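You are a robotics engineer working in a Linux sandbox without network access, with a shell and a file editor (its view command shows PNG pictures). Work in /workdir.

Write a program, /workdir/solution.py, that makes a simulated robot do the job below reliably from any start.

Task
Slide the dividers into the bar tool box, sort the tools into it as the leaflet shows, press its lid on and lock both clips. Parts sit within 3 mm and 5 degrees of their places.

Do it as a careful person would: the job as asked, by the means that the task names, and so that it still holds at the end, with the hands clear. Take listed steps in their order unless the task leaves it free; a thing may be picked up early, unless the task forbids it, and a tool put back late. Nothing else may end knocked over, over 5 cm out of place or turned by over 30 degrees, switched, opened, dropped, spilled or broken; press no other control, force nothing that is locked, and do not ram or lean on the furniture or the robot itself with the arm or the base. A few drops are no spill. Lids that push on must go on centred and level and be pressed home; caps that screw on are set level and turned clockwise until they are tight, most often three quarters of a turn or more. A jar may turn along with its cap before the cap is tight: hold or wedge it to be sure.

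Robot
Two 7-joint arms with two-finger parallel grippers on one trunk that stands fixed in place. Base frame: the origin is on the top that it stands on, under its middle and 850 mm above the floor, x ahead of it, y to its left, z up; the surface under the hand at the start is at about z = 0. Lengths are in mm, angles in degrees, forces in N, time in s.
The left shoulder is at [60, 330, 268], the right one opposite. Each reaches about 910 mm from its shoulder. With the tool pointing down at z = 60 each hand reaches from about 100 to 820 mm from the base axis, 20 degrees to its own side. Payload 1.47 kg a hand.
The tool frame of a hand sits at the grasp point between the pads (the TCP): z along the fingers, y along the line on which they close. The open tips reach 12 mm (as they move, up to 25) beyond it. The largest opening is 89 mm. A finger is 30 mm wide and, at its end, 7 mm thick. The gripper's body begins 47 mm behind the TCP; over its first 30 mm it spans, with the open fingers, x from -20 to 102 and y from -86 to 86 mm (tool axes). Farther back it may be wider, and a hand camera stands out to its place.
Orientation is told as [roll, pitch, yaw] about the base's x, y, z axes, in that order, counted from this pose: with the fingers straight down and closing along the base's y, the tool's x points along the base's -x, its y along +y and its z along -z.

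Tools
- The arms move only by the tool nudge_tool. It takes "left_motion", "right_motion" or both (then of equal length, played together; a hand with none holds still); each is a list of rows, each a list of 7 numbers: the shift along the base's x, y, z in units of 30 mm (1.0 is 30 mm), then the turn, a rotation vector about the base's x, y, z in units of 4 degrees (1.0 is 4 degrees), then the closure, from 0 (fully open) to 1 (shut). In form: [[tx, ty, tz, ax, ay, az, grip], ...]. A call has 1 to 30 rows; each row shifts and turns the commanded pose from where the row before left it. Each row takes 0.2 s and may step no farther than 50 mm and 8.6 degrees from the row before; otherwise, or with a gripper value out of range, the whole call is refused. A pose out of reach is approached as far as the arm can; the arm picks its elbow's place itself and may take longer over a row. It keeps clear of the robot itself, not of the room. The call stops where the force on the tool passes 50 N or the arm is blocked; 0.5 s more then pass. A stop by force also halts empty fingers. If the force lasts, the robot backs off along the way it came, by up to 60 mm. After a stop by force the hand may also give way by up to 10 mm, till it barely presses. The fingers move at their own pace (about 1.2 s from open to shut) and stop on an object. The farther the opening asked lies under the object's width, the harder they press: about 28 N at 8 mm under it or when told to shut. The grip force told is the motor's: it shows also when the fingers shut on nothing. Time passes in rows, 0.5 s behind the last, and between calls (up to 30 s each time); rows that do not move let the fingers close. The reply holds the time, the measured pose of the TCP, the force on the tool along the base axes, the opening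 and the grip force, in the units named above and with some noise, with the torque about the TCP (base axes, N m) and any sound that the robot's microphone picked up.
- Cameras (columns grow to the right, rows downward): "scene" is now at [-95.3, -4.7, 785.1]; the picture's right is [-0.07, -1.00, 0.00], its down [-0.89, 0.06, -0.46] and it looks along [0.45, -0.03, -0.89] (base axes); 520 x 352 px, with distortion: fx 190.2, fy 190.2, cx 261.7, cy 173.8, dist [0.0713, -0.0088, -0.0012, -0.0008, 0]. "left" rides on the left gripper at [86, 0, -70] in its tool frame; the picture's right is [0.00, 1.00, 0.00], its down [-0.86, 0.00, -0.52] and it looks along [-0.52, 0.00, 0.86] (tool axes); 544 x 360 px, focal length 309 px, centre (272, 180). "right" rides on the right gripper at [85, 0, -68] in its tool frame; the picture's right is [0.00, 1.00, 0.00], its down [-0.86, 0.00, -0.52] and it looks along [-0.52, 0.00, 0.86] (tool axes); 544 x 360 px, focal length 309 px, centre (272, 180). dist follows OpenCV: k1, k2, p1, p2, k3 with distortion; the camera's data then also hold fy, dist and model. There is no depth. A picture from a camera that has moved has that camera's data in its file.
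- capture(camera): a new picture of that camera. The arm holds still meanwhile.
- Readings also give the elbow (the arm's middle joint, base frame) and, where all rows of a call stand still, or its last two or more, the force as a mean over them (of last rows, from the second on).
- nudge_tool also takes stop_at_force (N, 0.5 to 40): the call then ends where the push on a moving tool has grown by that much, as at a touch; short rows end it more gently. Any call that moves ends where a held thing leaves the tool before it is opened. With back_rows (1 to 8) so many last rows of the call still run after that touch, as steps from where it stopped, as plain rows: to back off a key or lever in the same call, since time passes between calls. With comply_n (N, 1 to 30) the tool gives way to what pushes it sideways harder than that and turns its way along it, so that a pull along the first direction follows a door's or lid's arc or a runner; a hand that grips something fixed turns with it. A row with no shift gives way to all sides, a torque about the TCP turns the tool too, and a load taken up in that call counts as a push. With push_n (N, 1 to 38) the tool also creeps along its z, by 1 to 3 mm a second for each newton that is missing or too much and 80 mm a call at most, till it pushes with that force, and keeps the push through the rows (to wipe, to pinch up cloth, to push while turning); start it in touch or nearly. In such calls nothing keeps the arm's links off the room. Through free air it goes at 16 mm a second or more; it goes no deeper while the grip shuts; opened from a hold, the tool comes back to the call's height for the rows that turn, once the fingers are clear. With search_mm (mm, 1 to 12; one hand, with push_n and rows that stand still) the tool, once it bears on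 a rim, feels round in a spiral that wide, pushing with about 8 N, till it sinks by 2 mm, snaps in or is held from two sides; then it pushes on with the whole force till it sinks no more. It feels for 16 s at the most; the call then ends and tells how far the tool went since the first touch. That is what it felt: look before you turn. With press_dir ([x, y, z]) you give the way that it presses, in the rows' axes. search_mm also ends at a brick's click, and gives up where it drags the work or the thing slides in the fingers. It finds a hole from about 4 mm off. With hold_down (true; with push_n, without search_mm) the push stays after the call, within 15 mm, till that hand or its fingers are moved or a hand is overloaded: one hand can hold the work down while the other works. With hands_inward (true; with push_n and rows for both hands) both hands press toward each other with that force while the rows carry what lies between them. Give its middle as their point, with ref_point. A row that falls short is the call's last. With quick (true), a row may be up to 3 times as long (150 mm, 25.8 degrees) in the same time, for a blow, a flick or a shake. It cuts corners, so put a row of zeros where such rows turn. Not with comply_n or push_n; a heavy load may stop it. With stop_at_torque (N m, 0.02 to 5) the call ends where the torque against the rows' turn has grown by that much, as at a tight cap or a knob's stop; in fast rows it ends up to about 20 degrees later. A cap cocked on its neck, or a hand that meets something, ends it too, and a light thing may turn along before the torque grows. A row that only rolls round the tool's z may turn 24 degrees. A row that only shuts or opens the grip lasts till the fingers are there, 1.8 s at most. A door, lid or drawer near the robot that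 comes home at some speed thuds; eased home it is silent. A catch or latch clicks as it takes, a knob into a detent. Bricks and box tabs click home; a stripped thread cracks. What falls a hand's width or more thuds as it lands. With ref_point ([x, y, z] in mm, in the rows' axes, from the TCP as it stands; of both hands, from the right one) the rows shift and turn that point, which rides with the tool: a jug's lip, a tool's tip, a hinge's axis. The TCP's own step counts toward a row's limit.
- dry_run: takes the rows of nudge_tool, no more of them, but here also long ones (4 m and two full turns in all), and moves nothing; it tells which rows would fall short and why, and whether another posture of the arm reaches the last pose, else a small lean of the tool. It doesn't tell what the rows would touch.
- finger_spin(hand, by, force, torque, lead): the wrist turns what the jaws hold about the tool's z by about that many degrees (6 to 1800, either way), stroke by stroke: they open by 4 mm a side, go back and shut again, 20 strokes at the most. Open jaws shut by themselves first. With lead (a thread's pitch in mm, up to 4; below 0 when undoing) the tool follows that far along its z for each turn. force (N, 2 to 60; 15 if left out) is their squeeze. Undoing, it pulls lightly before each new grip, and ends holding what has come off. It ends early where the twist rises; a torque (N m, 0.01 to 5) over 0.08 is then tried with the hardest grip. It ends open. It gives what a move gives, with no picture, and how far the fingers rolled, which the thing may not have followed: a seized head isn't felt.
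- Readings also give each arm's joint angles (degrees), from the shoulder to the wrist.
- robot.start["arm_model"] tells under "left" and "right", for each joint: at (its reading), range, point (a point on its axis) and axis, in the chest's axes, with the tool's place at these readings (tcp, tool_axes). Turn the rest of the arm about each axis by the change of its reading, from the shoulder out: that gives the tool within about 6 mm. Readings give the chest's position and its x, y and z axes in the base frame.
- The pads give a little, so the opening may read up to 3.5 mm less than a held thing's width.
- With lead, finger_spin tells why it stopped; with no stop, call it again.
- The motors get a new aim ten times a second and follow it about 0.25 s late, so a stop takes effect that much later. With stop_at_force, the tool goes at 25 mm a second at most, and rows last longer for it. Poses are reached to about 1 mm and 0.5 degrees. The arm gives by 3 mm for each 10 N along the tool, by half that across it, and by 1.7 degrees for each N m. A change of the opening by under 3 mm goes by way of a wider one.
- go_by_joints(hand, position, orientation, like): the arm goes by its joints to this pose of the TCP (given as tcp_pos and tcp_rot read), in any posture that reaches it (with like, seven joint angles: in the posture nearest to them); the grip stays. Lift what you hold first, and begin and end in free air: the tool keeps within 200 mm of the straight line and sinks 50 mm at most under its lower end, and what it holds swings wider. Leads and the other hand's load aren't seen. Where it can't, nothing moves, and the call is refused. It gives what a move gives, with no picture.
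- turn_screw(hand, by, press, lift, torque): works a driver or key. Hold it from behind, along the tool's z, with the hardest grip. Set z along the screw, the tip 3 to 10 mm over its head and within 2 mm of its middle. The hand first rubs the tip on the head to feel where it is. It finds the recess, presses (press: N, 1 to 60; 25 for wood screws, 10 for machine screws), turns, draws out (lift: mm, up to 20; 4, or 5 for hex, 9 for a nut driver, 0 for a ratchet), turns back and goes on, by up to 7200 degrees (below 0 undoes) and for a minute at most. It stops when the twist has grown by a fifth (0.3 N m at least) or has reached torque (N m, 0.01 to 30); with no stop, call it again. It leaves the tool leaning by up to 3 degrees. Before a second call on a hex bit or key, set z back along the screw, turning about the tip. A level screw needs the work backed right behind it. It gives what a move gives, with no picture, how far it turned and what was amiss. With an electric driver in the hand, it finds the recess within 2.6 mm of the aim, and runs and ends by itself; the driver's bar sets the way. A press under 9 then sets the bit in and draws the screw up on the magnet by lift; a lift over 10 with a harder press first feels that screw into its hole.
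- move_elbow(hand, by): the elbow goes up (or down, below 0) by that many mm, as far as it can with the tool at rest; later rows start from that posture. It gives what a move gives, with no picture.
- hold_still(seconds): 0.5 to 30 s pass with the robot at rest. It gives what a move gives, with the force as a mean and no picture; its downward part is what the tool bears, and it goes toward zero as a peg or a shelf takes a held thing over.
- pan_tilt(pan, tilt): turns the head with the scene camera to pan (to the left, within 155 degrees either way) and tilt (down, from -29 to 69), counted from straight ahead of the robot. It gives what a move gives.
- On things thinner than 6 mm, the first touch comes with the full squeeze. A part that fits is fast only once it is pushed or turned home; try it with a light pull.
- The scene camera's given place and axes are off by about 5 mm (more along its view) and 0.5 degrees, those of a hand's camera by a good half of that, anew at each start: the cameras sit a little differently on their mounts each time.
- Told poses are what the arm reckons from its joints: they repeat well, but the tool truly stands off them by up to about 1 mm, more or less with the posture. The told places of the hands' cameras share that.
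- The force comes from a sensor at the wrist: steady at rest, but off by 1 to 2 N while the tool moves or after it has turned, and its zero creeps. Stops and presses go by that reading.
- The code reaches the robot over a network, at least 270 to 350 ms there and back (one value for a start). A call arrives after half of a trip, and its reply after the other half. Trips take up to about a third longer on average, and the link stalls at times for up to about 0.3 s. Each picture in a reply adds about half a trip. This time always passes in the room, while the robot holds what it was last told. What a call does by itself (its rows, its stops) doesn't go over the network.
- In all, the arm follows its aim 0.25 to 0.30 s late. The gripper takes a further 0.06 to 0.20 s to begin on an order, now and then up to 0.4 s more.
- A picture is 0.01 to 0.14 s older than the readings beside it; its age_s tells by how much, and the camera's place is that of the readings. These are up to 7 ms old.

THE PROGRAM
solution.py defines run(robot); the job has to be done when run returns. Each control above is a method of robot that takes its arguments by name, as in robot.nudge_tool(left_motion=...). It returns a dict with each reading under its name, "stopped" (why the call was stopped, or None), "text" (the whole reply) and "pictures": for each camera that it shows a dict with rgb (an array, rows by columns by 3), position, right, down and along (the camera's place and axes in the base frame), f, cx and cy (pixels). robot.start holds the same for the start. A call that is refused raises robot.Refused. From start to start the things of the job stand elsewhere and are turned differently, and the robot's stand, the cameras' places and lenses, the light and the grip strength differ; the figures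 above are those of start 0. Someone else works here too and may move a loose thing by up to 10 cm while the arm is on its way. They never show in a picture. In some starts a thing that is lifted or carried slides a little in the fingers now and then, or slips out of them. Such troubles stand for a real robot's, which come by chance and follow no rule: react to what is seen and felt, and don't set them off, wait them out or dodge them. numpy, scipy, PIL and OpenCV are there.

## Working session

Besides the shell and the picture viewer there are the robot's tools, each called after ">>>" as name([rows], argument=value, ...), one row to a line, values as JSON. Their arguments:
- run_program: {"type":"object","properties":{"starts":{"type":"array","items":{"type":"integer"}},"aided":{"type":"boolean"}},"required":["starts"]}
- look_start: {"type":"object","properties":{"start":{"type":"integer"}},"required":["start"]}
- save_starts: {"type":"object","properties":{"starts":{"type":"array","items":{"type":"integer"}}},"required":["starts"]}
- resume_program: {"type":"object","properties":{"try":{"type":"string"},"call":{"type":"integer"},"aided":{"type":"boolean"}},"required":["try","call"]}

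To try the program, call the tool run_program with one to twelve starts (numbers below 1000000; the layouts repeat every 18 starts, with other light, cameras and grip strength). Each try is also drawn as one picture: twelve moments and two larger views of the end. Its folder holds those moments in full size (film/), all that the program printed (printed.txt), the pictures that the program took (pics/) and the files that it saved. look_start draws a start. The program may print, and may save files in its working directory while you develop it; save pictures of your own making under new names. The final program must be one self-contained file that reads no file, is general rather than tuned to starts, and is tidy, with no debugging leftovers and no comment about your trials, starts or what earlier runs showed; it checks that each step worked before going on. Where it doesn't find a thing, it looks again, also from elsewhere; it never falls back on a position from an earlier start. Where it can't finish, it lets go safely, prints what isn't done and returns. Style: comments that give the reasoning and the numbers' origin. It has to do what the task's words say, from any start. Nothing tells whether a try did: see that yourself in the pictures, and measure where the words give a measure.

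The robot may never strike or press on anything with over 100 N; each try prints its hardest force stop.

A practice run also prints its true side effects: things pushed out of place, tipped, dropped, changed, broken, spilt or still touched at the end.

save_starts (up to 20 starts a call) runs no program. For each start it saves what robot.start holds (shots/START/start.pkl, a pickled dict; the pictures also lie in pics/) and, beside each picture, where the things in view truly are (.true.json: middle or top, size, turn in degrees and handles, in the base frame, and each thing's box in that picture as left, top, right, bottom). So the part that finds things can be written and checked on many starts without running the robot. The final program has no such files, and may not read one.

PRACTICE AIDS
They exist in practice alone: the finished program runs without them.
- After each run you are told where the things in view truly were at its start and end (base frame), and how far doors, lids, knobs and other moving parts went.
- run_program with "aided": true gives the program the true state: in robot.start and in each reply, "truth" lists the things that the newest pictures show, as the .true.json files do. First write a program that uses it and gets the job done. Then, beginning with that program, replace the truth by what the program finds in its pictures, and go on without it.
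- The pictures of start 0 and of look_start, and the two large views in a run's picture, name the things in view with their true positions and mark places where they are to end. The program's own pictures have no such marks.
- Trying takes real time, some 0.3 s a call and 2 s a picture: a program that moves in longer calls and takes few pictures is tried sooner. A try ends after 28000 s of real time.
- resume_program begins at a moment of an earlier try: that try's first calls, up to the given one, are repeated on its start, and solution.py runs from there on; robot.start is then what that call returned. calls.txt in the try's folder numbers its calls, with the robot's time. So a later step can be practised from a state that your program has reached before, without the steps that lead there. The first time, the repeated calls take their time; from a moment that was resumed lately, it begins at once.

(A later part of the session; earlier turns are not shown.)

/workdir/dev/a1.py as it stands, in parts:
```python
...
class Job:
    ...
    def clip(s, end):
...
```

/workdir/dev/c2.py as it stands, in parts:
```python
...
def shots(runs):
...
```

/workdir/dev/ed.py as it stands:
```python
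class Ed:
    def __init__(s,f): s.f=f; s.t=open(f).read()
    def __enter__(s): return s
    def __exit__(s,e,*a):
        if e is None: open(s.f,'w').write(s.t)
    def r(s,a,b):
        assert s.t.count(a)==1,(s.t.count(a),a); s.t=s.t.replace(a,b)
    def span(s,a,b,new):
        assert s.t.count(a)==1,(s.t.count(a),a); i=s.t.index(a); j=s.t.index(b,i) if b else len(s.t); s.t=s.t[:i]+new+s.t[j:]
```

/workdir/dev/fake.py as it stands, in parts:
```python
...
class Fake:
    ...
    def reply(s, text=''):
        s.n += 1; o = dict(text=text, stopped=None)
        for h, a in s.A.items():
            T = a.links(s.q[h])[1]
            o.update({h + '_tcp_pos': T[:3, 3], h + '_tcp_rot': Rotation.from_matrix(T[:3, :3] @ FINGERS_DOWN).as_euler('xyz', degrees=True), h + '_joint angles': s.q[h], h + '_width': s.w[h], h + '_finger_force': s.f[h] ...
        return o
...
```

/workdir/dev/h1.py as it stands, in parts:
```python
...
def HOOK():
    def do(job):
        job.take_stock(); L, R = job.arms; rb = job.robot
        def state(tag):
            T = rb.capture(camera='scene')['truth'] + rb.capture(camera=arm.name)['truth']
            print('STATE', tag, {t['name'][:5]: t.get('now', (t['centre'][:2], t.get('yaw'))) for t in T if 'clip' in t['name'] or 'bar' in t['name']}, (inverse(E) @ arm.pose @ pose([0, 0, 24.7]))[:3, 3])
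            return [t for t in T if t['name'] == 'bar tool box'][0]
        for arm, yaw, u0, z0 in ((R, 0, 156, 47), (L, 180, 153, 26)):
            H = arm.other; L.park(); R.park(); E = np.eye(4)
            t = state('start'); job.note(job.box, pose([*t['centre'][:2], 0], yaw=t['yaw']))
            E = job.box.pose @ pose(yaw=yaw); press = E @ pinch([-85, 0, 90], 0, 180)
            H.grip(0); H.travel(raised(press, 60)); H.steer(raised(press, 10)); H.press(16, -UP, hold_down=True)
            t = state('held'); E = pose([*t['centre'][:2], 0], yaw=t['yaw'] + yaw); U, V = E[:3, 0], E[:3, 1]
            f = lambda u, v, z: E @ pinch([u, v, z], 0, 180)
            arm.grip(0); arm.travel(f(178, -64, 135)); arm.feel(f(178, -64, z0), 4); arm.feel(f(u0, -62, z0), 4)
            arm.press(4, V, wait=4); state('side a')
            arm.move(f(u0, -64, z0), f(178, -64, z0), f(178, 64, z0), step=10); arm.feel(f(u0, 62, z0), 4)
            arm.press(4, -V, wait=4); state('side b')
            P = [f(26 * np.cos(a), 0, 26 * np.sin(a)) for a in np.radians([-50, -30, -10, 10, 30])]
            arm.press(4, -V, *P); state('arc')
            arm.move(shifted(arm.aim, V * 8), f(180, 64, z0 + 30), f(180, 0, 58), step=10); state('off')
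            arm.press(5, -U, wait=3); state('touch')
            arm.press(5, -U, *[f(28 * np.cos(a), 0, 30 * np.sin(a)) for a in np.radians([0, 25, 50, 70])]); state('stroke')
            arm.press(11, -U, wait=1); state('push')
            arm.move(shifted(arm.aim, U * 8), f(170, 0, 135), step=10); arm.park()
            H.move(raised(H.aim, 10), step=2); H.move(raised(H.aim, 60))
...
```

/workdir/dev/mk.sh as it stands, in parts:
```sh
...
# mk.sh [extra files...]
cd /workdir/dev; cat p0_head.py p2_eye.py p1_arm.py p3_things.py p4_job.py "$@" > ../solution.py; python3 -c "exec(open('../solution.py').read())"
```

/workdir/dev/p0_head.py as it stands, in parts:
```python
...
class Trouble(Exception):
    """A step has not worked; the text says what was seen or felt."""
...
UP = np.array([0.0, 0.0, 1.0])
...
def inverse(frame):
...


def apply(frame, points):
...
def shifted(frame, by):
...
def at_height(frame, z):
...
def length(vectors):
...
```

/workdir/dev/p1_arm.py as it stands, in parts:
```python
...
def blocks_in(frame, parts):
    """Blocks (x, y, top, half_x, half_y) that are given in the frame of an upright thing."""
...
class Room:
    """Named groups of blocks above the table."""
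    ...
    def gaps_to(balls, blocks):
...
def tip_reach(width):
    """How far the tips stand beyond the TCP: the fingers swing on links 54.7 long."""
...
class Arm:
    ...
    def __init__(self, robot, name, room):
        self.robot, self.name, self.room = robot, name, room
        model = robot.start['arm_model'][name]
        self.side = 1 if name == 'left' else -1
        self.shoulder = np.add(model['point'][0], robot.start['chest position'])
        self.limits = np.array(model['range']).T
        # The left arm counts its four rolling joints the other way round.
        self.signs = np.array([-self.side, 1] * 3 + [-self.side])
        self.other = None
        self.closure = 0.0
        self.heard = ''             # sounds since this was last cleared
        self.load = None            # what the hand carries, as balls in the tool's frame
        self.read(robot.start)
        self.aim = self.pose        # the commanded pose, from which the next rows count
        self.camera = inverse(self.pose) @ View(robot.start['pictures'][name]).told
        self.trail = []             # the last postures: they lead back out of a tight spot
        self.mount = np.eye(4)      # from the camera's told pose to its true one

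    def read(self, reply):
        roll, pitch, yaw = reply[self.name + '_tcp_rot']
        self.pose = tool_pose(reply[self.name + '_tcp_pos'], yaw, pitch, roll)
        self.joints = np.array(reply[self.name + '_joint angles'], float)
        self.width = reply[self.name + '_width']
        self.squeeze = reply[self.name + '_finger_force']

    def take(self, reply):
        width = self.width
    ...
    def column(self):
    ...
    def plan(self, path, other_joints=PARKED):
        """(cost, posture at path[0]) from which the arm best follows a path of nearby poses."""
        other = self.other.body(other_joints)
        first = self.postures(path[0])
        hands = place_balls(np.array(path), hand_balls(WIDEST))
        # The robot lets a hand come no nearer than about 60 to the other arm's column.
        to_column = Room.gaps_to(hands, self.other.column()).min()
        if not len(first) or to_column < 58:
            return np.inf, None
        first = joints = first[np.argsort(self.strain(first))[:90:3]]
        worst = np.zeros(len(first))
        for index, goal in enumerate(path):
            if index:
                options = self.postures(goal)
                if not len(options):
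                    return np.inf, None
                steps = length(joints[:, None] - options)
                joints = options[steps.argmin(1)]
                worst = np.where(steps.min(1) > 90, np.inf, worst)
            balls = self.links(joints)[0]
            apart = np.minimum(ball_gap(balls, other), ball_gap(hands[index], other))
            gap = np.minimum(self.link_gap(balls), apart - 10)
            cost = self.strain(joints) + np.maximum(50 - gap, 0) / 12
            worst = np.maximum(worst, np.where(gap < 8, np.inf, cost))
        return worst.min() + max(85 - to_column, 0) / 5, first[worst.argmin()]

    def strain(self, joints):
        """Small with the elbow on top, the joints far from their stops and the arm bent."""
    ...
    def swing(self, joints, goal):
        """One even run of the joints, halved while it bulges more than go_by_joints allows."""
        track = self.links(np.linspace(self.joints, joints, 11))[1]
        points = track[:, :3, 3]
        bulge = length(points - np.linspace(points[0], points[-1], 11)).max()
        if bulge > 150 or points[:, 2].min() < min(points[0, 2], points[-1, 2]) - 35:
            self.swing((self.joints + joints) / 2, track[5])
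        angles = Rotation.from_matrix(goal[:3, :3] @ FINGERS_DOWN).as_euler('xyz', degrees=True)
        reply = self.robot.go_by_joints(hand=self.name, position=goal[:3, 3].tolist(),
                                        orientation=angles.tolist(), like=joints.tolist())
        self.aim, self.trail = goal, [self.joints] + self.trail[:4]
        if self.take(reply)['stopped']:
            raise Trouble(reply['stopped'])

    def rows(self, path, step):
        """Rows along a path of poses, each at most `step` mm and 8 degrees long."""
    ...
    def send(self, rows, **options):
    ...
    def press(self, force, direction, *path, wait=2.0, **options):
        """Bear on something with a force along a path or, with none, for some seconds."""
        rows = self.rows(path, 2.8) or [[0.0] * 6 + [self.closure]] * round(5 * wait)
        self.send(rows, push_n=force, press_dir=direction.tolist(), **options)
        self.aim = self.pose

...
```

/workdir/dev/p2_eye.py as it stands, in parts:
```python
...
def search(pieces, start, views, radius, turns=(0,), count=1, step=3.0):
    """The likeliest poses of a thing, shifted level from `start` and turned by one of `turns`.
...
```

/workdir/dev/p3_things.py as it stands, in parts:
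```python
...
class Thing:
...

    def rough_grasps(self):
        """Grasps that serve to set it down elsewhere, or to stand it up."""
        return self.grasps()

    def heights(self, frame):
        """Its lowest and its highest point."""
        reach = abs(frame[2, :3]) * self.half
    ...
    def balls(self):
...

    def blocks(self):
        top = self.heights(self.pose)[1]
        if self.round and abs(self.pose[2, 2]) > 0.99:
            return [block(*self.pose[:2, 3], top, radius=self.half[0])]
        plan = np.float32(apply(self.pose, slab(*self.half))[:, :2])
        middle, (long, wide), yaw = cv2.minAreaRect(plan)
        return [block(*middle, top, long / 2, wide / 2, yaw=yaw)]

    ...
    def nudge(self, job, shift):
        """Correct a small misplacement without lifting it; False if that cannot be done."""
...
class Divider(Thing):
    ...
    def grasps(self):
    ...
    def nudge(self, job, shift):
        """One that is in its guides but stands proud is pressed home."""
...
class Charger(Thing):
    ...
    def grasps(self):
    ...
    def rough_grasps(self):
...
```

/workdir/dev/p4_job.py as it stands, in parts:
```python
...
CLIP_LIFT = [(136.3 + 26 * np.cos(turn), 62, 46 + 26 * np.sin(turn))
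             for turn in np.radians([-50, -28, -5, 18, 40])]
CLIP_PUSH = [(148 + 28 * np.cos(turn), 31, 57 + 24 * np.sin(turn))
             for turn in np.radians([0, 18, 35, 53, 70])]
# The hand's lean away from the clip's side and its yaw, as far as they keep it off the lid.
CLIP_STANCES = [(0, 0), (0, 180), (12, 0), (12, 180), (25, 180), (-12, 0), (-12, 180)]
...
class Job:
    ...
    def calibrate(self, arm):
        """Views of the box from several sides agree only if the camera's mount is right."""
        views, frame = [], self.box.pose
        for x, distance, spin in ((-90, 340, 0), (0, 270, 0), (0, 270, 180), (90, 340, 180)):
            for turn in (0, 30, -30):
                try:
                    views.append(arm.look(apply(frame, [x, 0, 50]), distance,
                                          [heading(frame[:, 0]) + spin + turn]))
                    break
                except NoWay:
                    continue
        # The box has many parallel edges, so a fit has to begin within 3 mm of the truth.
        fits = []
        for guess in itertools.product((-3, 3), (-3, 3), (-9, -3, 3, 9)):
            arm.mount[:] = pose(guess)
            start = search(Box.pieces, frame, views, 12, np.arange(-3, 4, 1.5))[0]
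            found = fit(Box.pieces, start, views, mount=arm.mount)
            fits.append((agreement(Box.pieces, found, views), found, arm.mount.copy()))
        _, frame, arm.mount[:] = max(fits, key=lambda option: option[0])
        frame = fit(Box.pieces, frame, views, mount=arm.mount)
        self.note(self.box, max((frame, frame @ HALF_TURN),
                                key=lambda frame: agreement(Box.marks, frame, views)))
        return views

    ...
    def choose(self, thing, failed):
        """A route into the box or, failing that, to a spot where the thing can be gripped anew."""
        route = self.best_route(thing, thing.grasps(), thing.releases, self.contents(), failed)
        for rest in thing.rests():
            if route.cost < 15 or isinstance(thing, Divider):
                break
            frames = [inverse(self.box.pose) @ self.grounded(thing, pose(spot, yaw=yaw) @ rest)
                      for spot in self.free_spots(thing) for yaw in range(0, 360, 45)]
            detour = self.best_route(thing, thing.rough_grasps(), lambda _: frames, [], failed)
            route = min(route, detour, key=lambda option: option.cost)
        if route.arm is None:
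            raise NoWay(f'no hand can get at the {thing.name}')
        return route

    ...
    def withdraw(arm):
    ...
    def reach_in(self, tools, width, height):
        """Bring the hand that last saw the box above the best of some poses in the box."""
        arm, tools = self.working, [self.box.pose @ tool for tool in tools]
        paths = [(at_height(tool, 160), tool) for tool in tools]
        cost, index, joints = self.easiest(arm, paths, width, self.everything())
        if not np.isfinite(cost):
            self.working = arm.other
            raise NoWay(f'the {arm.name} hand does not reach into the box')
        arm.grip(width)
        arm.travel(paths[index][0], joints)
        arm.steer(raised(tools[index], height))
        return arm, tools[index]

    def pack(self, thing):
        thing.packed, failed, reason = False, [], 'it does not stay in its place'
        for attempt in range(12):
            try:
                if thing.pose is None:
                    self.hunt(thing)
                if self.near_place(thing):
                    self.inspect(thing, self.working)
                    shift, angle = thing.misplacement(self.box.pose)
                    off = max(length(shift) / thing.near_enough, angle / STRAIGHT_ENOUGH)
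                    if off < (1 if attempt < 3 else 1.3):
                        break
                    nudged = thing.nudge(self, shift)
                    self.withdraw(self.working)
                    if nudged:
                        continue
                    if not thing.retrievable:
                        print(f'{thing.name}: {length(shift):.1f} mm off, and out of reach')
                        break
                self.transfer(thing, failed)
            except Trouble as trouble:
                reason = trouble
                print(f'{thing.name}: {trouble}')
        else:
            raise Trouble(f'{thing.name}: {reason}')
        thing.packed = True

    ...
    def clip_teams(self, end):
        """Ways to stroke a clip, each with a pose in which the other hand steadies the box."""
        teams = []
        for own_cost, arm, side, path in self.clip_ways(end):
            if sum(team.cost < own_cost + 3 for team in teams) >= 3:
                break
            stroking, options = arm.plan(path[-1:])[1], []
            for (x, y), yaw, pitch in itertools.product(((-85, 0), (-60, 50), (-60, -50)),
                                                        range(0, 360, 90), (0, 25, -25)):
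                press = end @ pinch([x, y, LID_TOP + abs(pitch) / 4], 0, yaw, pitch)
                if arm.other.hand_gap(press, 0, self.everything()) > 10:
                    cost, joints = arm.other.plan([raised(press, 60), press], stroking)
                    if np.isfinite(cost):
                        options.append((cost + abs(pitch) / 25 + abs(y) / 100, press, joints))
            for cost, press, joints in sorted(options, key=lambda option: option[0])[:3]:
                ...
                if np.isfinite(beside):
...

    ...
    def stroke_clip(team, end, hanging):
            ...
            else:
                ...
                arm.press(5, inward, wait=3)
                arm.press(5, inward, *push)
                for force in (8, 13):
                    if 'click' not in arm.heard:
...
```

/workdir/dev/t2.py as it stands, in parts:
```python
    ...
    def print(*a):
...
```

```bash
cd /workdir/dev; cat lib.py | head -30; cat > a4.py <<'E'
# whisk's true offset through time
import sys,pickle,numpy as np,glob
def load(f):
    h=open(f,'rb')
    while True:
        try: yield pickle.load(h)
        except EOFError: return
for d in sorted(sum((glob.glob(f'../runs/{int(r):03d}_start*') for r in sys.argv[1:]),[])):
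    out=[];last=None
    for p in load(d+'/shots.pks'):
        T={t['name']:t for t in p['truth'] or []}
        if 'bar tool box' in T and 'cased whisk' in T:
            b=T['bar tool box']; z=complex(*(np.subtract(T['cased whisk']['centre'],b['centre'])[:2]))*np.exp(-1j*np.radians(b['yaw']))-(81-25j)
            u=(complex(*b['centre'][:2])*np.exp(-1j*np.radians(last if last is not None else b['yaw']))).real
            if abs(z)<20 and T['cased whisk']['centre'][2]<33:
                if last is None: last=b['yaw']; u0=u
                out.append(f"{p['call']}:{z.real:.0f}({u-u0:.0f})")
    print(d[8:],*out)
E
python3 a4.py 32 33; ./lg 33 9 412 472 200 | cut -c1-150
```

```text
import pickle, cv2, numpy as np, glob, json, sys, time
import os
if os.path.exists("/tmp/m.png"): os.remove("/tmp/m.png")
np.set_printoptions(precision=2, suppress=True, linewidth=200)
def load(run, start):
    p = f'/workdir/runs/{run:03d}_start{start}/shots.pks'
    if os.path.exists(p):
        f = open(p, 'rb'); S = []
        while f.peek(1): S.append(pickle.load(f))
        return S
    S = pickle.load(open(f'/workdir/runs/{run:03d}_start{start}/shots.pkl', 'rb'))
    return S
def rgb(s): return s['rgb'] if 'rgb' in s else cv2.imdecode(s['png'], 1)
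def mont(ims, cols, out='/tmp/m.png', scale=1, labels=None):
    ims = [cv2.resize(np.ascontiguousarray(i if i.ndim == 3 else np.dstack([i] * 3)).astype(np.uint8), None, fx=scale, fy=scale, interpolation=cv2.INTER_AREA if scale < 1 else cv2.INTER_CUBIC) for i in ims]
    h = max(i.shape[0] for i in ims); w = max(i.shape[1] for i in ims); rows = -(-len(ims) // cols)
    M = np.zeros((rows * h, cols * w, 3), np.uint8)
    for k, i in enumerate(ims):
        if labels: cv2.putText(i, str(labels[k]), (3, 13), 0, .45, (255, 40, 40), 1, cv2.LINE_AA)
        M[k // cols * h:k // cols * h + i.shape[0], k % cols * w:k % cols * w + i.shape[1]] = i
    cv2.imwrite(out, M[..., ::-1])
032_start1 325:-1(0) 336:3(0) 347:0(0) 349:0(0) 353:0(0) 355:0(0) 359:0(0) 365:0(0) 374:0(0) 376:0(0) 380:0(0) 386:0(0) 395:-1(1) 397:-1(1) 399:-1(1) 401:-1(1) 403:-1(1) 405:-1(1) 409:-1(1) 415:-1(1) 423:1(-0) 425:1(-0) 448:-7(-1) 471:-7(2) 489:-8(4) 508:-7(7) 531:-8(11) 536:-8(11)
032_start14 356:-1(0) 360:-1(0) 362:-1(0) 366:-1(0) 372:-1(0) 393:-1(0) 397:-1(0) 399:-1(0) 403:-1(0) 409:-1(0) 418:-1(0) 420:-1(0) 422:-1(0) 424:-1(0) 426:-1(0) 430:-1(0) 432:-1(0) 436:-1(0) 443:-1(0) 452:-2(-1) 454:-2(-1) 476:-1(-3) 499:-2(-4) 524:-2(-5) 546:-2(-6) 571:-1(-6) 574:-1(-6)
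032_start16 326:5(0) 337:-1(0) 341:-1(0) 343:-1(0) 347:-1(0) 353:-1(0) 362:-1(0) 364:-1(0) 368:-1(0) 374:-1(0) 383:-1(0) 385:-1(0) 396:-1(0) 398:-1(0) 400:-1(0) 402:-1(0) 404:-1(0) 408:-1(0) 414:-1(0) 422:-1(1) 424:-1(1) 447:-1(-0) 470:-1(1) 475:-1(1)
032_start7 298:-6(0) 309:-1(0) 313:-1(0) 315:-1(0) 319:-1(0) 325:-1(0) 334:-1(0) 338:-1(0) 340:-1(0) 344:-1(0) 346:-1(0) 350:-1(0) 352:-1(0) 358:-1(0) 364:-1(0) 373:-1(0) 375:-1(0) 377:-1(0) 379:-1(0) 381:-1(0) 383:-1(0) 387:-1(0) 393:-1(0) 401:-2(0) 403:-2(0) 428:-2(-3) 451:-2(-1) 456:-2(-1)
033_start1
033_start10 290:-4(0) 301:-1(0) 305:-1(0) 307:-1(0) 311:-1(0) 317:-1(0) 327:-1(-0) 337:-2(3) 339:-2(3) 341:-2(3) 343:-2(3) 345:-2(3) 347:-2(3) 349:-2(3) 351:-2(3) 353:-2(3) 355:-2(3) 357:-2(3) 359:-2(3) 361:-2(3) 363:-2(3) 365:-2(3) 367:-2(3) 369:-2(3) 371:-2(3) 373:-2(3) 375:-2(3) 377:-2(3) 379:-2(3) 381:-2(3) 383:-2(3) 385:-2(3) 389:-2(3)
033_start11 323:-7(0) 334:-0(0) 345:2(1) 347:2(1) 351:2(1) 357:2(1) 366:1(2) 368:1(2) 372:1(2) 378:1(2) 388:1(2) 398:1(2) 400:1(2) 402:1(2) 404:1(2) 406:1(2) 417:1(2) 419:1(2) 423:1(2) 429:1(2) 437:1(3) 439:1(3) 462:-0(3) 487:-0(4) 490:-0(4)
033_start14 370:11(0) 381:-3(0) 392:0(0) 396:0(0) 398:0(0) 402:0(0) 408:0(0) 417:0(0) 427:0(0) 431:0(0) 433:0(0) 437:0(0) 443:0(0) 452:0(0) 462:0(1) 472:0(0) 474:0(0) 476:0(0) 478:0(0) 480:0(0) 484:0(0) 486:0(0) 490:0(0) 496:0(0) 504:-0(-0) 506:-0(-0) 531:-0(-3) 556:-0(-2) 559:-0(-2)
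033_start16 364:-5(0) 375:-2(-1) 386:-2(-1) 390:-2(-1) 392:-2(-1) 396:-2(-1) 402:-2(-1) 411:-2(-1) 421:-2(-1) 423:-2(-1) 427:-2(-1) 433:-2(-1) 442:-2(-1) 452:-2(-1) 454:-2(-1) 456:-2(-1) 458:-2(-1) 460:-2(-1) 462:-2(-1) 466:-2(-1) 472:-2(-1) 480:-2(0) 482:-2(0) 505:-2(-1) 528:-2(2) 531:-2(2)
033_start9 331:-1(0) 335:-1(0) 337:-1(0) 341:-1(0) 347:-1(0) 356:-1(0) 366:-1(0) 368:-1(0) 372:-1(0) 378:-1(0) 387:-1(0) 397:-1(0) 399:-1(0) 401:-1(0) 403:-1(0) 405:-1(0) 407:-1(0) 411:-1(0) 417:-1(0) 425:-0(2) 427:-0(2) 450:13(2) 475:13(3) 480:13(3)
#412 r {f4} d=[0.3,-0,-42.4] [369.6,-400.6,51] [0.1,-0.1,178.5] F[0.2,-0.1,-0.1] w=39.7/0
#413 r d=[0,0,0] [369.9,-400.5,51.1] [0.1,0,178.6] F[0.1,0.1,0] w=14/27.8
#414 r d=[0,0,14] [369.3,-400.2,64.8] [0.1,0,178.5] F[0.1,0,-1.3] w=14/27.6 INHAND[64,-394,31] tilt 0/0
#415 r d=[0,0,100.5] [369.3,-400.5,165.7] [0.1,-0.1,178.5] F[-0.1,0.1,-1.3] w=14/28 INHAND[64,-394,131] tilt 0/0
#416 go_by r [376.6,-64,165.6] [0.2,-0.1,-162.7] F[0.1,0,-1.5] w=14/27.4 q[32,-6,8,134,1,52,22] INHAND[2,0,-1] tilt 0/0
#418 r d=[-0.5,0.7,-16.5] [376.1,-62.3,149.5] [-0.1,0,-162.4] F[-0.2,0.2,-1.3] w=14/27.9 INHAND[2,0,-1] tilt 0/0
#419 r {f15} d=[0,-1,-33.4] [375.6,-63.7,124.2] [0,0,-162.4] F[-0.4,-0.5,0.6] w=14/28 INHAND[2,0,0] tilt 0/0 heard: snap FORCE
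#420 r {f15} d=[0.5,0.4,-8.1] [377.6,-62.2,124.2] [0,0.1,-162.4] F[-3.3,-2.9,13.2] w=14/28.3 INHAND[2,0,0] tilt 0/0
#421 r d=[0,0,0] [377.6,-62.3,124.1] [0,0.1,-162.4] F[-0.1,0,-0.1] w=30/0.1
#422 r d=[0,0,58.9] [376.9,-63,174.2] [0,0,-162.4] F[0.3,-0.1,-0.1] w=30/0
#423 r d=[0,0,0] [376.9,-63,174.2] [0,0.1,-162.8] F[0,0.1,-0.1] w=88.3/0
#424 go_by r [365.1,-26.5,214] [0,31.2,107.6] F[-0.1,0.1,-2] w=88.3/0 q[50,8,8,110,-24,84,138]
SPOT box True 0.60 [378. -58. 0.] err [ -2.3 3.3 -43. ] -1.1
INSPECT lid 0.90 0.90 0.90 0.90 [ 0. 0. -0.] 0 true ([0, 0, 0], 0, 0)
#426 go_by r [367.3,-20.4,213.9] [0.1,31.1,106.6] F[-0.1,0,-2.1] w=88.3/0.1 q[56,10,1,108,-23,84,138]
SPOT box True 0.90 [378. -61. 0.] err [ -1.9 -0.5 -43. ] -0.5
STEP right clip call 427 cpu 54
CLIP True left 0.9 1 [0. 0.]
#428 l d=[0,0,0] [231.2,532.8,408.1] [-0.1,0.1,-130.2] F[-0.3,0.3,-0.3] w=0/22.7
#429 r d=[0,0,0] [367.5,-20.6,213.9] [0.1,31.1,106.6] F[-0.2,-0.1,-1.9] w=0/20.4
#430 go_by r [296.6,-87.1,174.2] [-0.1,-0.1,17.6] F[-1.4,1.4,-11.8] w=0/20.3 q[52,-22,-6,148,-3,54,-149]
#431 r d=[0.3,0.1,-51.5] [297.3,-86.6,122.3] [-0.2,0,17.5] F[-1.3,1.3,-12.1] w=0/19.7
#432 r {'push_n': 16,'hold_down': True} d=[0,0,0] [295.5,-89.2,114.2] [0.5,-0.3,17.6] F[-3.6,-2.7,19.1] w=0/22.2
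#433 go_by l [477.4,393.4,312.5] [0.1,0,123.8] F[-0.1,0.1,0.3] w=0/22 q[-9,-11,0,115,0,76,-65]
#434 go_by l [507.4,44.7,152.8] [-0.1,-0.2,17.7] F[1.1,-0.7,-0.8] w=0/22.7 q[31,16,1,110,-1,54,-129]
#435 l {f4} d=[-2.1,-1.1,-102.1] [506,42.1,50.1] [-0.1,0.3,17.3] F[0.2,-0.2,0.3] w=0/22.4
#436 l {'push_n': 4} d=[0,0,0] [508.8,37.2,49.9] [0,0.4,17.3] F[-0.9,4.1,1.3] w=0/22.3
#437 l {'push_n': 4} d=[3.1,1,36.6] [513.7,32.8,88.9] [-0.3,0.2,17.3] F[0.5,0.1,-0.5] w=0/22.8
#438 l d=[-2.4,7.6,0] [510.5,40.5,86.9] [-0.1,0.3,17.3] F[-0.1,-0.3,-0.2] w=0/22.8
#439 l {f8} d=[25.2,-19.4,-7.2] [535.3,20.3,79.2] [0.5,-0.1,17.2] F[0.1,-0.1,0.1] w=0/23.5
#440 l {'push_n': 5} d=[0,0,0] [517.7,15.4,81] [0.3,-0.2,17.4] F[4.1,2,1.5] w=0/22.1
#441 l {'push_n': 5} d=[-17.6,-5.5,22.6] [509,15.2,100.1] [0.3,-0.5,17.8] F[9.8,2.4,-5] w=0/21.9 heard: click
#442 l d=[7.6,2.4,0] [511.6,13.4,102.4] [0.3,-0.3,17.3] F[0,-0.2,0.3] w=0/22.3
#443 l d=[-8.5,26.9,52.6] [503.3,41.1,154.4] [-0.1,0.6,17.3] F[-0.4,0.2,-0.3] w=0/22.9
#444 go_by l [476.7,393.8,313.3] [-0.1,-0.8,123.8] F[-1.1,1.5,0.9] w=0/22.9 q[-7,-11,-1,115,-1,77,-64]
#445 go_by l [230.1,533.3,408.7] [0.1,0,-129.9] F[-1.2,0.9,0.9] w=0/22.7 q[-49,-38,-1,120,0,98,1]
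#446 r d=[3,3.1,11.2] [295.8,-87.9,114] [0.4,-0.1,17.5] F[-1.6,4.1,-2.7] w=0/22.3
#447 r d=[0,0,60] [293.7,-91.2,170.1] [0.1,0.1,17.5] F[-1.1,1.3,-11.9] w=0/20.2
#448 r d=[0,0,0] [293.7,-91.1,169.8] [0.1,0.2,17.5] F[-1.2,1.2,-11.9] w=88.8/0.1
#449 go_by r [389.8,-98.3,214.2] [0.1,31.3,-72.7] F[-0.1,1.4,-3.9] w=88.8/0.1 q[28,-13,-8,138,35,59,-106]
SPOT box True 0.89 0.24 [378. -62. 0.] err [ -1.8 -0.7 -43. ] 0.1
STEP left clip call 450 cpu 55
CLIP True right 0.7 -1 [0. 0.]
#451 go_by r [230.1,-533.2,408.6] [-0.1,0.1,129.8] F[-0.4,0.2,-0.5] w=88.8/0.1 q[-49,-38,-1,120,0,98,1]
#452 r d=[0,0,0] [230.6,-533.3,407.8] [0.1,0,130] F[-0.2,-0.1,-0.7] w=0/21.3
#453 l d=[0,0,0] [231.1,533.2,408.6] [0,0,-130] F[-1.5,1.1,0.9] w=0/22.7
#454 go_by l [483.7,356.3,325] [-0.4,0.4,-146.3] F[-1.3,1.4,0.5] w=0/23.5 q[-4,-11,0,113,0,78,30]
#455 go_by l [459.4,-37.2,174.5] [0.1,0,-162.8] F[-1.9,1.3,1] w=0/22.8 q[41,16,2,105,0,58,60]
#456 l d=[-0,0.5,-51.8] [459.7,-36.9,122.4] [0.1,0,-162.8] F[-1.5,1,0.9] w=0/22.5
#457 l {'push_n': 16,'hold_down': True} d=[0,0,0] [457.1,-34.2,114.6] [0.8,0.2,-162.8] F[-1.9,2.6,18.5] w=0/22
#458 go_by r [379.4,-292.4,281] [0,0.3,164.2] F[-0.1,-0.1,0.1] w=0/20.9 q[3,-31,3,137,2,74,21]
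#459 go_by r [210.4,-49,153] [0.4,-0.1,-163.1] F[0,0.1,0.2] w=0/20.8 q[53,-24,9,153,4,51,42]
#460 r {f4} d=[3.3,1.6,-102.3] [214.8,-46.8,49.7] [-0.4,-0.1,-162.9] F[0.1,-0.2,-0.1] w=0/21.1
#461 r {'push_n': 4} d=[0,0,0] [218,-56.9,49.9] [-0.4,0,-162.8] F[-2.1,2.7,-0.7] w=0/21.3
#462 r {'push_n': 4} d=[-3.1,-0.9,36.6] [212.7,-62.9,86] [-0.1,-0.1,-162.8] F[-9.6,-1.4,2.6] w=0/20.9
#463 r d=[-2.4,7.6,0] [214.1,-54.4,86.3] [-0.4,0,-163] F[0,-0.2,-0.1] w=0/21.1
#464 r {f8} d=[-9.5,-28.5,-4.3] [204.1,-82.5,81.9] [-0.4,0,-163] F[0,0.4,0.2] w=0/21.4
#465 r {'push_n': 5} d=[0,0,0] [211.9,-80.6,82.2] [-0.2,0.2,-162.6] F[-5.8,-1.2,2.1] w=0/22.1
#466 r {'push_n': 5} d=[17.6,5.4,22.6] [232.1,-74.3,103.7] [-0.2,-0.1,-162.6] F[-7.1,-0.9,0.3] w=0/22 heard: click
#467 r d=[-7.6,-2.4,0] [226.4,-75.8,105] [-0.3,0.4,-162.7] F[0,0.1,0.1] w=0/21.2
#468 r d=[-13.6,28.4,49] [212.2,-47.2,153.8] [-0.3,0.6,-163.1] F[0,0.2,-0.2] w=0/21.2
#469 go_by r [379.4,-290.2,281.8] [0.1,0.2,164.4] F[0.1,0,-0.2] w=0/21.2 q[0,-31,6,137,3,74,20]
#470 go_by r [230.1,-532.8,408.5] [-0.3,0,129.9] F[0,0.1,-1] w=0/20.7 q[-49,-38,-1,120,0,98,0]
#471 l d=[3.1,-2.9,11.2] [457.2,-33.8,114.6] [-0.1,0.2,-163] F[0.1,1.1,3.3] w=0/22.5
#472 l d=[0,0,60] [455.6,-34,173.9] [0,0,-163] F[-1.1,1.3,0.1] w=0/22.4
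```

View /workdir/start0/pics/000_right.png

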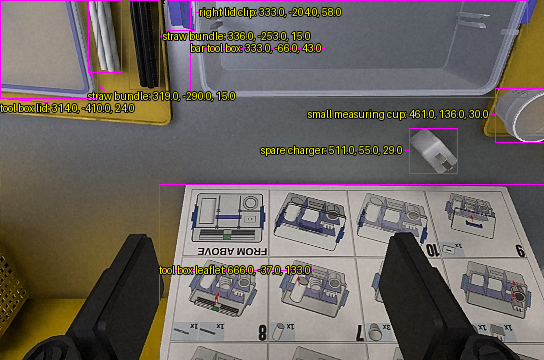

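```bash
cd /workdir/dev; ls ../start0/pics; python3 -c "
import json,glob
for f in glob.glob('../shots/0/pics/*right.true.json')+glob.glob('../shots/0/*right.true.json'):
    d=json.load(open(f)); d=d if isinstance(d,list) else d.get('things',d)
    for t in d: print(str(t)[:420])
"; ./lg 32 1 426 446 200 | cut -c1-150
```

```text
000_left.json
000_left.png
000_right.json
000_right.png
000_scene.json
000_scene.png
{'name': 'bar tool box', 'centre': [333.0, -66.0, 43.0], 'size': [266.0, 195.0, 86.0], 'yaw': -90.0, 'tilt': 0, 'foot_top_z': [0.0, 86.0], 'box': [190, 0, 527, 97]}
{'name': 'long divider', 'centre': [345.0, 371.0, 34.0], 'size': [238.0, 13.0, 55.0], 'yaw': 0.0, 'tilt': 0, 'foot_top_z': [6.0, 61.0]}
{'name': 'cross divider', 'centre': [420.0, 331.0, 34.0], 'size': [128.0, 13.0, 55.0], 'yaw': 0.0, 'tilt': 0, 'foot_top_z': [6.0, 61.0]}
{'name': 'cross divider', 'centre': [270.0, 331.0, 34.0], 'size': [128.0, 13.0, 55.0], 'yaw': 0.0, 'tilt': 0, 'foot_top_z': [6.0, 61.0]}
{'name': 'short divider', 'centre': [250.0, 291.0, 34.0], 'size': [77.0, 3.0, 55.0], 'yaw': 0.0, 'tilt': 0, 'foot_top_z': [6.0, 61.0]}
{'name': 'sticker roll', 'centre': [270.0, 237.0, 26.0], 'size': [58.0, 58.0, 40.0], 'yaw': -90.0, 'tilt': 0, 'foot_top_z': [6.0, 46.0]}
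{'name': 'spare charger', 'centre': [511.0, 55.0, 29.0], 'size': [40.0, 24.0, 58.0], 'yaw': 47.0, 'tilt': 0, 'foot_top_z': [0.0, 58.0], 'box': [409, 128, 457, 173]}
{'name': 'cased whisk', 'centre': [564.0, 282.0, 53.0], 'size': [54.0, 54.0, 105.0], 'yaw': -8.0, 'tilt': 0, 'foot_top_z': [0.0, 105.0]}
{'name': 'straw bundle', 'centre': [336.0, -253.0, 15.0], 'size': [200.0, 20.0, 18.0], 'yaw': -5.0, 'tilt': 0, 'foot_top_z': [6.0, 24.0], 'box': [129, 0, 159, 89]}
{'name': 'straw bundle', 'centre': [319.0, -290.0, 15.0], 'size': [200.0, 20.0, 18.0], 'yaw': -5.0, 'tilt': 0, 'foot_top_z': [6.0, 24.0], 'box': [88, 0, 121, 72]}
{'name': 'small measuring cup', 'centre': [87.0, 31.0, 24.0], 'size': [53.0, 52.0, 48.0], 'yaw': -180.0, 'tilt': 0, 'foot_top_z': [0.0, 48.0]}
{'name': 'small measuring cup', 'centre': [301.0, 447.0, 24.0], 'size': [53.0, 52.0, 48.0], 'yaw': 71.0, 'tilt': 0, 'foot_top_z': [0.0, 48.0]}
{'name': 'small measuring cup', 'centre': [461.0, 136.0, 30.0], 'size': [53.0, 52.0, 48.0], 'yaw': -79.0, 'tilt': 0, 'foot_top_z': [6.0, 54.0], 'box': [495, 88, 544, 142]}
{'name': 'tool box lid', 'centre': [314.0, -410.0, 24.0], 'size': [254.0, 194.0, 36.0], 'yaw': -5.0, 'tilt': 0, 'foot_top_z': [6.0, 42.0], 'box': [0, 0, 97, 98]}
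{'name': 'right lid clip', 'centre': [333.0, -204.0, 58.0], 'handles': [[333.0, -204.0, 49.0]], 'moves': 'turns', 'axis': [1.0, 0.0, 0.0], 'pivot': [333.0, -196.0, 70.0], 'now': 149.5, 'shut_open': [0.0, 150.0], 'box': [167, 0, 195, 30]}
{'name': 'tool box leaflet', 'centre': [666.0, -37.0, 133.0], 'size': [420.0, 193.0, 265.0], 'yaw': -91.0, 'tilt': 0, 'foot_top_z': [0.0, 265.0], 'box': [159, 184, 544, 360]}
#426 go_by r [230,-533.1,408.6] [0.2,0.1,130] F[0.5,0.1,-0.3] w=88.8/0.1 q[-49,-38,0,120,0,98,1]
#427 r d=[0,0,0] [230.3,-532.9,408.4] [0.2,0,130] F[0.5,0.1,-0.2] w=0/22.4
#428 l d=[0,0,0] [230.5,533.5,408.8] [0.1,0.1,-130.1] F[0,-0.3,-0.3] w=0/21.9
#429 go_by l [421.5,239,303.7] [-2.1,1.3,-157.1] F[0.1,-0.4,-0.1] w=0/22.4 q[7,-21,8,125,0,76,37]
#430 go_by l [151.8,-91.8,174.9] [0.1,-0.2,175.2] F[-0.3,0,-0.3] w=0/22 q[60,-4,17,130,2,53,72]
#431 l d=[-0.3,-0.4,-50.2] [151.6,-92.6,124.4] [-0.3,0.1,175.2] F[-0.2,0,-0.1] w=0/21.8
#432 l {'push_n': 16,'hold_down': True} d=[0,0,0] [152.2,-94.9,115.5] [0.1,0.2,175.2] F[-2.4,5.3,17.6] w=0/21.5
#433 go_by r [386.5,-174.8,152.8] [0,-0.2,175.1] F[0,0.3,-0.2] w=0/22.6 q[37,-15,-12,145,-4,50,33]
#434 r {f4} d=[-3.2,0.4,-102.1] [382.3,-175.2,49.6] [-0.2,0,175.1] F[-0.1,-0.3,0.3] w=0/22.6
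#435 r {'push_n': 4} d=[0,0,0] [383.2,-169.7,50.3] [-0.2,0.1,175] F[0.9,-3.5,0.4] w=0/22.4
#436 r {'push_n': 4} d=[3.2,-0.3,36.6] [391.1,-167.2,89.7] [-0.5,0.7,174.7] F[7.7,-4.9,2.8] w=0/22
#437 r {f8} d=[17.8,22.2,-7] [403.1,-144.3,79.6] [0.4,-0.5,175.7] F[0,-0.3,0.4] w=0/22.6
#438 r {'push_n': 5} d=[0,0,0] [399.9,-143.5,81.5] [0.2,-0.2,175.6] F[4.9,-0.8,1.7] w=0/22.5
#439 r {'push_n': 5} d=[-18.4,1.6,26.3] [376.9,-142.6,106] [0.5,0.2,175.4] F[10.2,-2.9,-4.6] w=0/22.3 heard: click
#440 r {'push_n': 11} d=[0,0,0] [376.6,-142.4,105.5] [0.5,0.1,175.4] F[10.4,-3.2,-4.8] w=0/22.2
#441 r d=[8,-0.7,0] [380.8,-141.8,106] [0.4,-0.5,175.5] F[0.4,-0.1,0] w=0/22.8
#442 r d=[1.7,-31.6,47.2] [381.9,-174.4,153.1] [-0.2,-0.5,174.9] F[-0.2,-0.1,0.4] w=0/22.8
#443 go_by r [230,-533.6,408.8] [-0.2,0.2,130] F[0,-0.1,0] w=0/21.9 q[-49,-38,-1,120,0,98,0]
#444 l d=[0,0,10] [150.7,-92.8,116.8] [-0.1,0.3,174.8] F[-0.1,-0.1,-0.3] w=0/21.8
#445 l d=[0,0,60] [150.8,-92.4,176.8] [-0.1,0.3,174.8] F[-0.3,-0.3,-0.2] w=0/22
#446 l d=[0,0,0] [150.8,-92.6,176.8] [-0.1,0.3,174.8] F[-0.4,-0.3,-0.2] w=88.8/0
```

```bash
cd /workdir/dev; cat > a5.py <<'E'
import glob,re,numpy as np
np.set_printoptions(precision=1,suppress=True,linewidth=200)
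D={'l':[],'r':[]}
for f in sorted(glob.glob('../runs/0[23]*/log.txt')):
    for l in open(f):
        m=re.match(r'\s+#\d+ go_by ([lr]) .*t=\S+ (\[.*?\]) (\[.*?\]) F(\[.*?\]).* q(\[.*?\])',l)
        if m and 'INHAND' not in l: D[m[1]].append(eval(m[5])+eval(m[4])+[int(re.search(r'start(\d+)',f)[1])])
for h in 'lr':
    A=np.array(D[h]); n=np.linalg.norm(A[:,7:10],axis=1); print(h,len(A),(n>3).mean())
    for lo in range(-180,180,30):
        s=(A[:,6]>=lo)&(A[:,6]<lo+30); print(' q7',lo,s.sum(),np.percentile(n[s],[50,90,100]),end=';')
    print(); print(A[np.argsort(-n)[:40:4]])
    print({int(st):round(float(n[A[:,10]==st].max())) for st in np.unique(A[:,10])})
E
python3 a5.py
```

```text
l 2173 0.013345605154164749
 q7 -180 139 [0.6 1.4 2. ]; q7 -150 195 [0.5 1.3 3.3]; q7 -120 96 [0.6 1.5 4.2]; q7 -90 198 [0.7 1.4 2.9]; q7 -60 391 [0.5 1.3 5.2]; q7 -30 277 [0.5 1.  3.1]; q7 0 482 [0.5 1.5 5.9]; q7 30 131 [0.5 0.9 5.9]; q7 60 84 [0.4 1.1 4.5]; q7 90 56 [0.5 2.1 5.9]; q7 120 62 [0.8 1.8 5.4]; q7 150 62 [0.7 2.6 3. ];
[[ 28.  -28.    4.  160.  -42.   40.   93.    3.4  -2.    4.4  30. ]
 [ 59.   16.   11.  103.  -40.   61.  100.    3.1  -2.5   4.3  30. ]
 [ 28.  -35.   12.  156.  -26.   66.  111.    3.   -1.6   4.1  30. ]
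 [ 56.    8.    0.  116.    0.   56.   63.   -4.1   0.5   1.7   2. ]
 [-26.  -36.   35.  133.    6.   68.   77.   -3.5   0.3   1.3   2. ]
 [-62.  -37.   93.   56.   40.  115.  138.   -1.4   1.   -2.7   1. ]
 [-27.    8.   91.   85.   -7.   96.  -10.   -1.2   1.5  -2.4   1. ]
 [ 19.    0.   63.   88.  -19.  125.  -33.   -1.    1.7  -2.3   1. ]
 [ 77.   49.  -34.   39.   15.  126.  161.   -2.1   2.   -0.4   9. ]
 [ 68.   49.  -25.   49.    6.  113.  156.   -1.9   2.1  -0.4   9. ]]
{0: 1, 1: 4, 2: 4, 7: 1, 9: 3, 10: 1, 11: 1, 14: 1, 16: 2, 28: 1, 29: 1, 30: 6, 31: 2, 32: 2, 33: 1, 34: 1, 35: 1}
r 1785 0.15910364145658262
 q7 -180 10 [1.  3.6 4.9]; q7 -150 100 [ 2.2  6.  12. ]; q7 -120 135 [1.8 6.5 9.2]; q7 -90 63 [1.5 4.4 5.6]; q7 -60 193 [1.1 3.8 9.2]; q7 -30 98 [ 0.8  2.  10.5]; q7 0 527 [ 0.8  4.1 12.2]; q7 30 155 [0.7 1.3 8.2]; q7 60 186 [ 0.8  3.9 10.8]; q7 90 40 [0.5 1.2 4. ]; q7 120 130 [1.4 2.4 9.1]; q7 150 148 [1.1 2.5 3.3];
[[  10.    -7.     1.   133.     0.    54.    13.     1.1   -1.6   12.     9. ]
 [   0.   -56.     0.   155.     0.    49.     0.     1.4   -0.7   10.6    9. ]
 [   0.   -56.     0.   155.     0.    49.     0.     1.4   -0.7   10.4    9. ]
 [  31.   -34.     0.   144.     1.    39.     0.     1.4   -0.5   10.3    9. ]
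 [ -36.   -61.     0.   157.    -1.    52.     0.     1.2   -0.9    9.9    9. ]
 [ -49.   -38.    -1.   120.     0.    98.     0.     1.    -1.2    9.8    9. ]
 [ -49.   -38.    -1.   120.     0.    98.     0.     1.1   -1.2    9.5    9. ]
 [ -49.   -38.    -1.   120.     0.    98.     0.     1.    -1.3    9.4    9. ]
 [   3.   -18.   -12.   152.    34.    56.  -120.     1.3   -0.3    9.1    9. ]
 [  23.   -75.   -10.   158.    13.    76.   -48.     1.5   -0.2    9.     9. ]]
{0: 2, 1: 5, 2: 2, 7: 3, 9: 12, 10: 2, 11: 1, 14: 6, 16: 1, 28: 4, 29: 4, 30: 2, 31: 8, 32: 1, 33: 5, 34: 1, 35: 1}
```

```bash
cd /workdir/dev; ./lg 33 10 327 337 420 | cut -c1-420; grep -h "out of reach" ../runs/03[23]*/log.txt | cut -c1-500 | head
```

```text
SPOT box True 0.89 0.26 [ 291. -199. 0.] err [ -1.2 -0.4 -43. ] -0.6
INSPECT white straws 0.90 0.89 0.89 0.89 [-4.2 0.7 -0. ] 1.7 true ([-5, -2, 0], 0, 0)
#328 r d=[0,0,0] [298,-160.8,215.2] [-0.1,31.2,78.5] F[0.5,-0.5,0] w=0/17.2
#329 go_by r [232.7,-257.6,159.8] [0.1,8,78.3] F[-0.2,0,0.3] w=0/17.2 q[-31,-87,51,165,44,96,82]
#330 r d=[-0.2,0.2,-42.4] [232.4,-257.4,117.7] [0.1,8.1,78.4] F[0.1,-0.3,0.2] w=0/17.5
#331 r {f3} d=[0.1,0,-68.3] [232.2,-257.1,48.8] [-0.2,7.8,78.3] F[0.2,-0.3,-0.1] w=0/17.4
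#332 r {'push_n': 2.5} d=[0,0,0] [232.5,-256.9,44.8] [-0.3,7.8,78.3] F[-0.7,0,2.8] w=0/20.6
#333 r {'push_n': 2.5} d=[-4.1,0.9,0] [229.7,-256.4,44.6] [-0.4,7.8,78.4] F[1,-0.4,2.8] w=0/20.8 right hand out of reach, approached as far as the arm can: row 2 (row 2: the arm would meet the robot's body; short by 1 mm and 0 degrees)
RAISE NoWay the right arm fell short
white straws: the right arm fell short
#334 r d=[0,0,0] [229.3,-256.6,44.1] [-0.1,7.9,78.5] F[0.3,-0.3,0.3] w=88.7/0
#335 go_by r [228.5,-257,203.8] [0,7.6,78.6] F[-0.1,0.2,-0.1] w=88.7/0 q[9,-61,17,163,8,81,117]
#336 go_by r [298.4,-161.1,214.9] [0.1,31.3,78.3] F[0,-0.8,-0.6] w=88.7/0.1 q[37,-12,10,132,-14,87,152]
SPOT box True 0.89 0.16 [ 288. -199. 0.] err [ -1.2 -0.2 -43. ] -0.1
INSPECT white straws 0.89 0.89 0.89 0.89 [ 2.2 0.8 -0. ] 2 true ([2, -1, 0], 0, 1)
STEP black straws call 337 cpu 46
RAISE NoWay no hand can get at the black straws
   #218 nudge l  d=[0.0,0.0,113.4] t=444.2 [152.6,-152.3,170.5] [-0.1,0.2,-95.1] F[0.1,-0.4,-0.2] T[0.06,0.03,0.01] w=0.0/20.3 left hand out of reach, approached as far as the arm can: row 5 (row 5: the arm would meet the other arm; short by 5.0 mm and 0.0 degrees)
   #333 nudge r {'push_n': 2.5,'press_dir': [-0.0,-0.0,-1.0]} d=[-4.1,0.9,0.0] t=678.9 [229.7,-256.4,44.6] [-0.4,7.8,78.4] F[1.0,-0.4,2.8] T[0.02,-0.03,0.0] w=0.0/20.8 right hand out of reach, approached as far as the arm can: row 2 (row 2: the arm would meet the robot's body; short by 1.0 mm and 0.0 degrees)
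white straws: 3.1 mm off, and out of reach
black straws: 4.1 mm off, and out of reach
white straws: 2.3 mm off, and out of reach
```

```bash
cd /workdir/dev
python3 - <<'E'
from ed import Ed
with Ed('p1_arm.py') as e:
    e.r("        self.squeeze = reply[self.name + '_finger_force']\n", "        self.squeeze = reply[self.name + '_finger_force']\n        self.force = np.array(reply[self.name + '_ft_force'])\n")
    e.r("        self.camera = inverse", "        self.idle = self.force      # the force sensor's zero, which creeps by up to 12 N\n        self.camera = inverse")
    e.r("            raise Trouble(reply['stopped'])\n", "            raise Trouble(reply['stopped'])\n        self.idle = self.force\n")
    e.r("        self.send(rows, push_n=force,", "        force = float(np.clip(force - self.idle @ direction, 1, 38))\n        self.send(rows, push_n=force,")
    e.r('''            cost = self.strain(joints) + np.maximum(50 - gap, 0) / 12
''', '''            # Nor does it let the wrist come nearer than about 45 to its own.
            folded = Room.gaps_to(balls[:, -2:], self.column()).min(-1)
            cost = self.strain(joints) + np.maximum(50 - gap, 0) / 12 + np.maximum(60 - folded, 0) / 2
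''')
with Ed('fake.py') as e:
    e.r("h + '_width': s.w[h],", "h + '_width': s.w[h], h + '_ft_force': [0, 0, 0],")
with Ed('p3_things.py') as e:
    e.r('''    def blocks(self):
        return blocks_in(self.pose, [(0, 0, 3, 100, 10)''', '''    def rough_grasps(self):
        return [grasp._replace(frame=shifted(grasp.frame, [back, 0, 0]))
                for back in (-80, -40, 0) for grasp in self.grasps()]

    def blocks(self):
        return blocks_in(self.pose, [(0, 0, 3, 100, 10)''')
with Ed('p4_job.py') as e:
    e.r("            self.working = arm.other\n            raise NoWay", "            raise NoWay")
    e.r('''                    nudged = thing.nudge(self, shift)
                    self.withdraw(self.working)
                    if nudged:
                        continue
                    if not thing.retrievable:
                        print(f'{thing.name}: {length(shift):.1f} mm off, and out of reach')
''', '''                    if self.nudge(thing, shift):
                        continue
                    if not thing.retrievable:
                        print(f'{thing.name}: seen {length(shift):.1f} mm off, and left so')
''')
    e.r('''    def pack(self, thing):''', '''    def nudge(self, thing, shift):
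        arm = self.working
        try:
            return thing.nudge(self, shift)
        except NoWay:
            self.working = arm.other
            raise
        finally:
            self.withdraw(arm)

    def pack(self, thing):''')
    e.r("[-50, -28, -5, 18, 40]", "[-50, -30, -10, 10, 30]")
    e.span("CLIP_PUSH = ", "# The hand's lean", "CLIP_PUSH = [(176, 31, 60), (150, 31, 80)]\n")
    e.r("itertools.product(((-85, 0), (-60, 50), (-60, -50)),\n                                                        range(0, 360, 90), (0, 25, -25)):", "itertools.product(\n                    [(-85, 0), *itertools.product((-15, -55), (30, -30))], range(0, 360, 90), (0, 25, -25)):")
    e.r("abs(pitch) / 25 + abs(y) / 100", "abs(pitch) / 25 - x / 25")
    e.r('''                arm.press(5, inward, *push)
''', '''                # The finger rises with the clip till that leans by 30 degrees.  Any longer and
                # it would lift the box's end and set the whisk rolling.
                for _ in range(5):
                    if apply(inverse(end) @ arm.pose, UP * tip_reach(0))[0] > 162:
                        arm.press(5, inward, arm.pose, shifted(arm.pose, 4 * UP + 2.5 * inward))
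                arm.press(3, inward, arm.pose, at_height(arm.pose, push[1][2, 3]))
''')
E
grep -n "def stroke_clip" -A48 p4_job.py | head -5
```

```text
603:    def stroke_clip(team, end, hanging):
604-        """The box slides at 1 N and a clip takes 5, so the other hand bears down on the lid."""
605-        arm, helper = team.arm, team.arm.other
606-        above, lift, corner, push = team.path[0], team.path[1:6], team.path[6], team.path[7:]
607-        inward, sideways = -end[:3, 0], -team.side * end[:3, 1]
```

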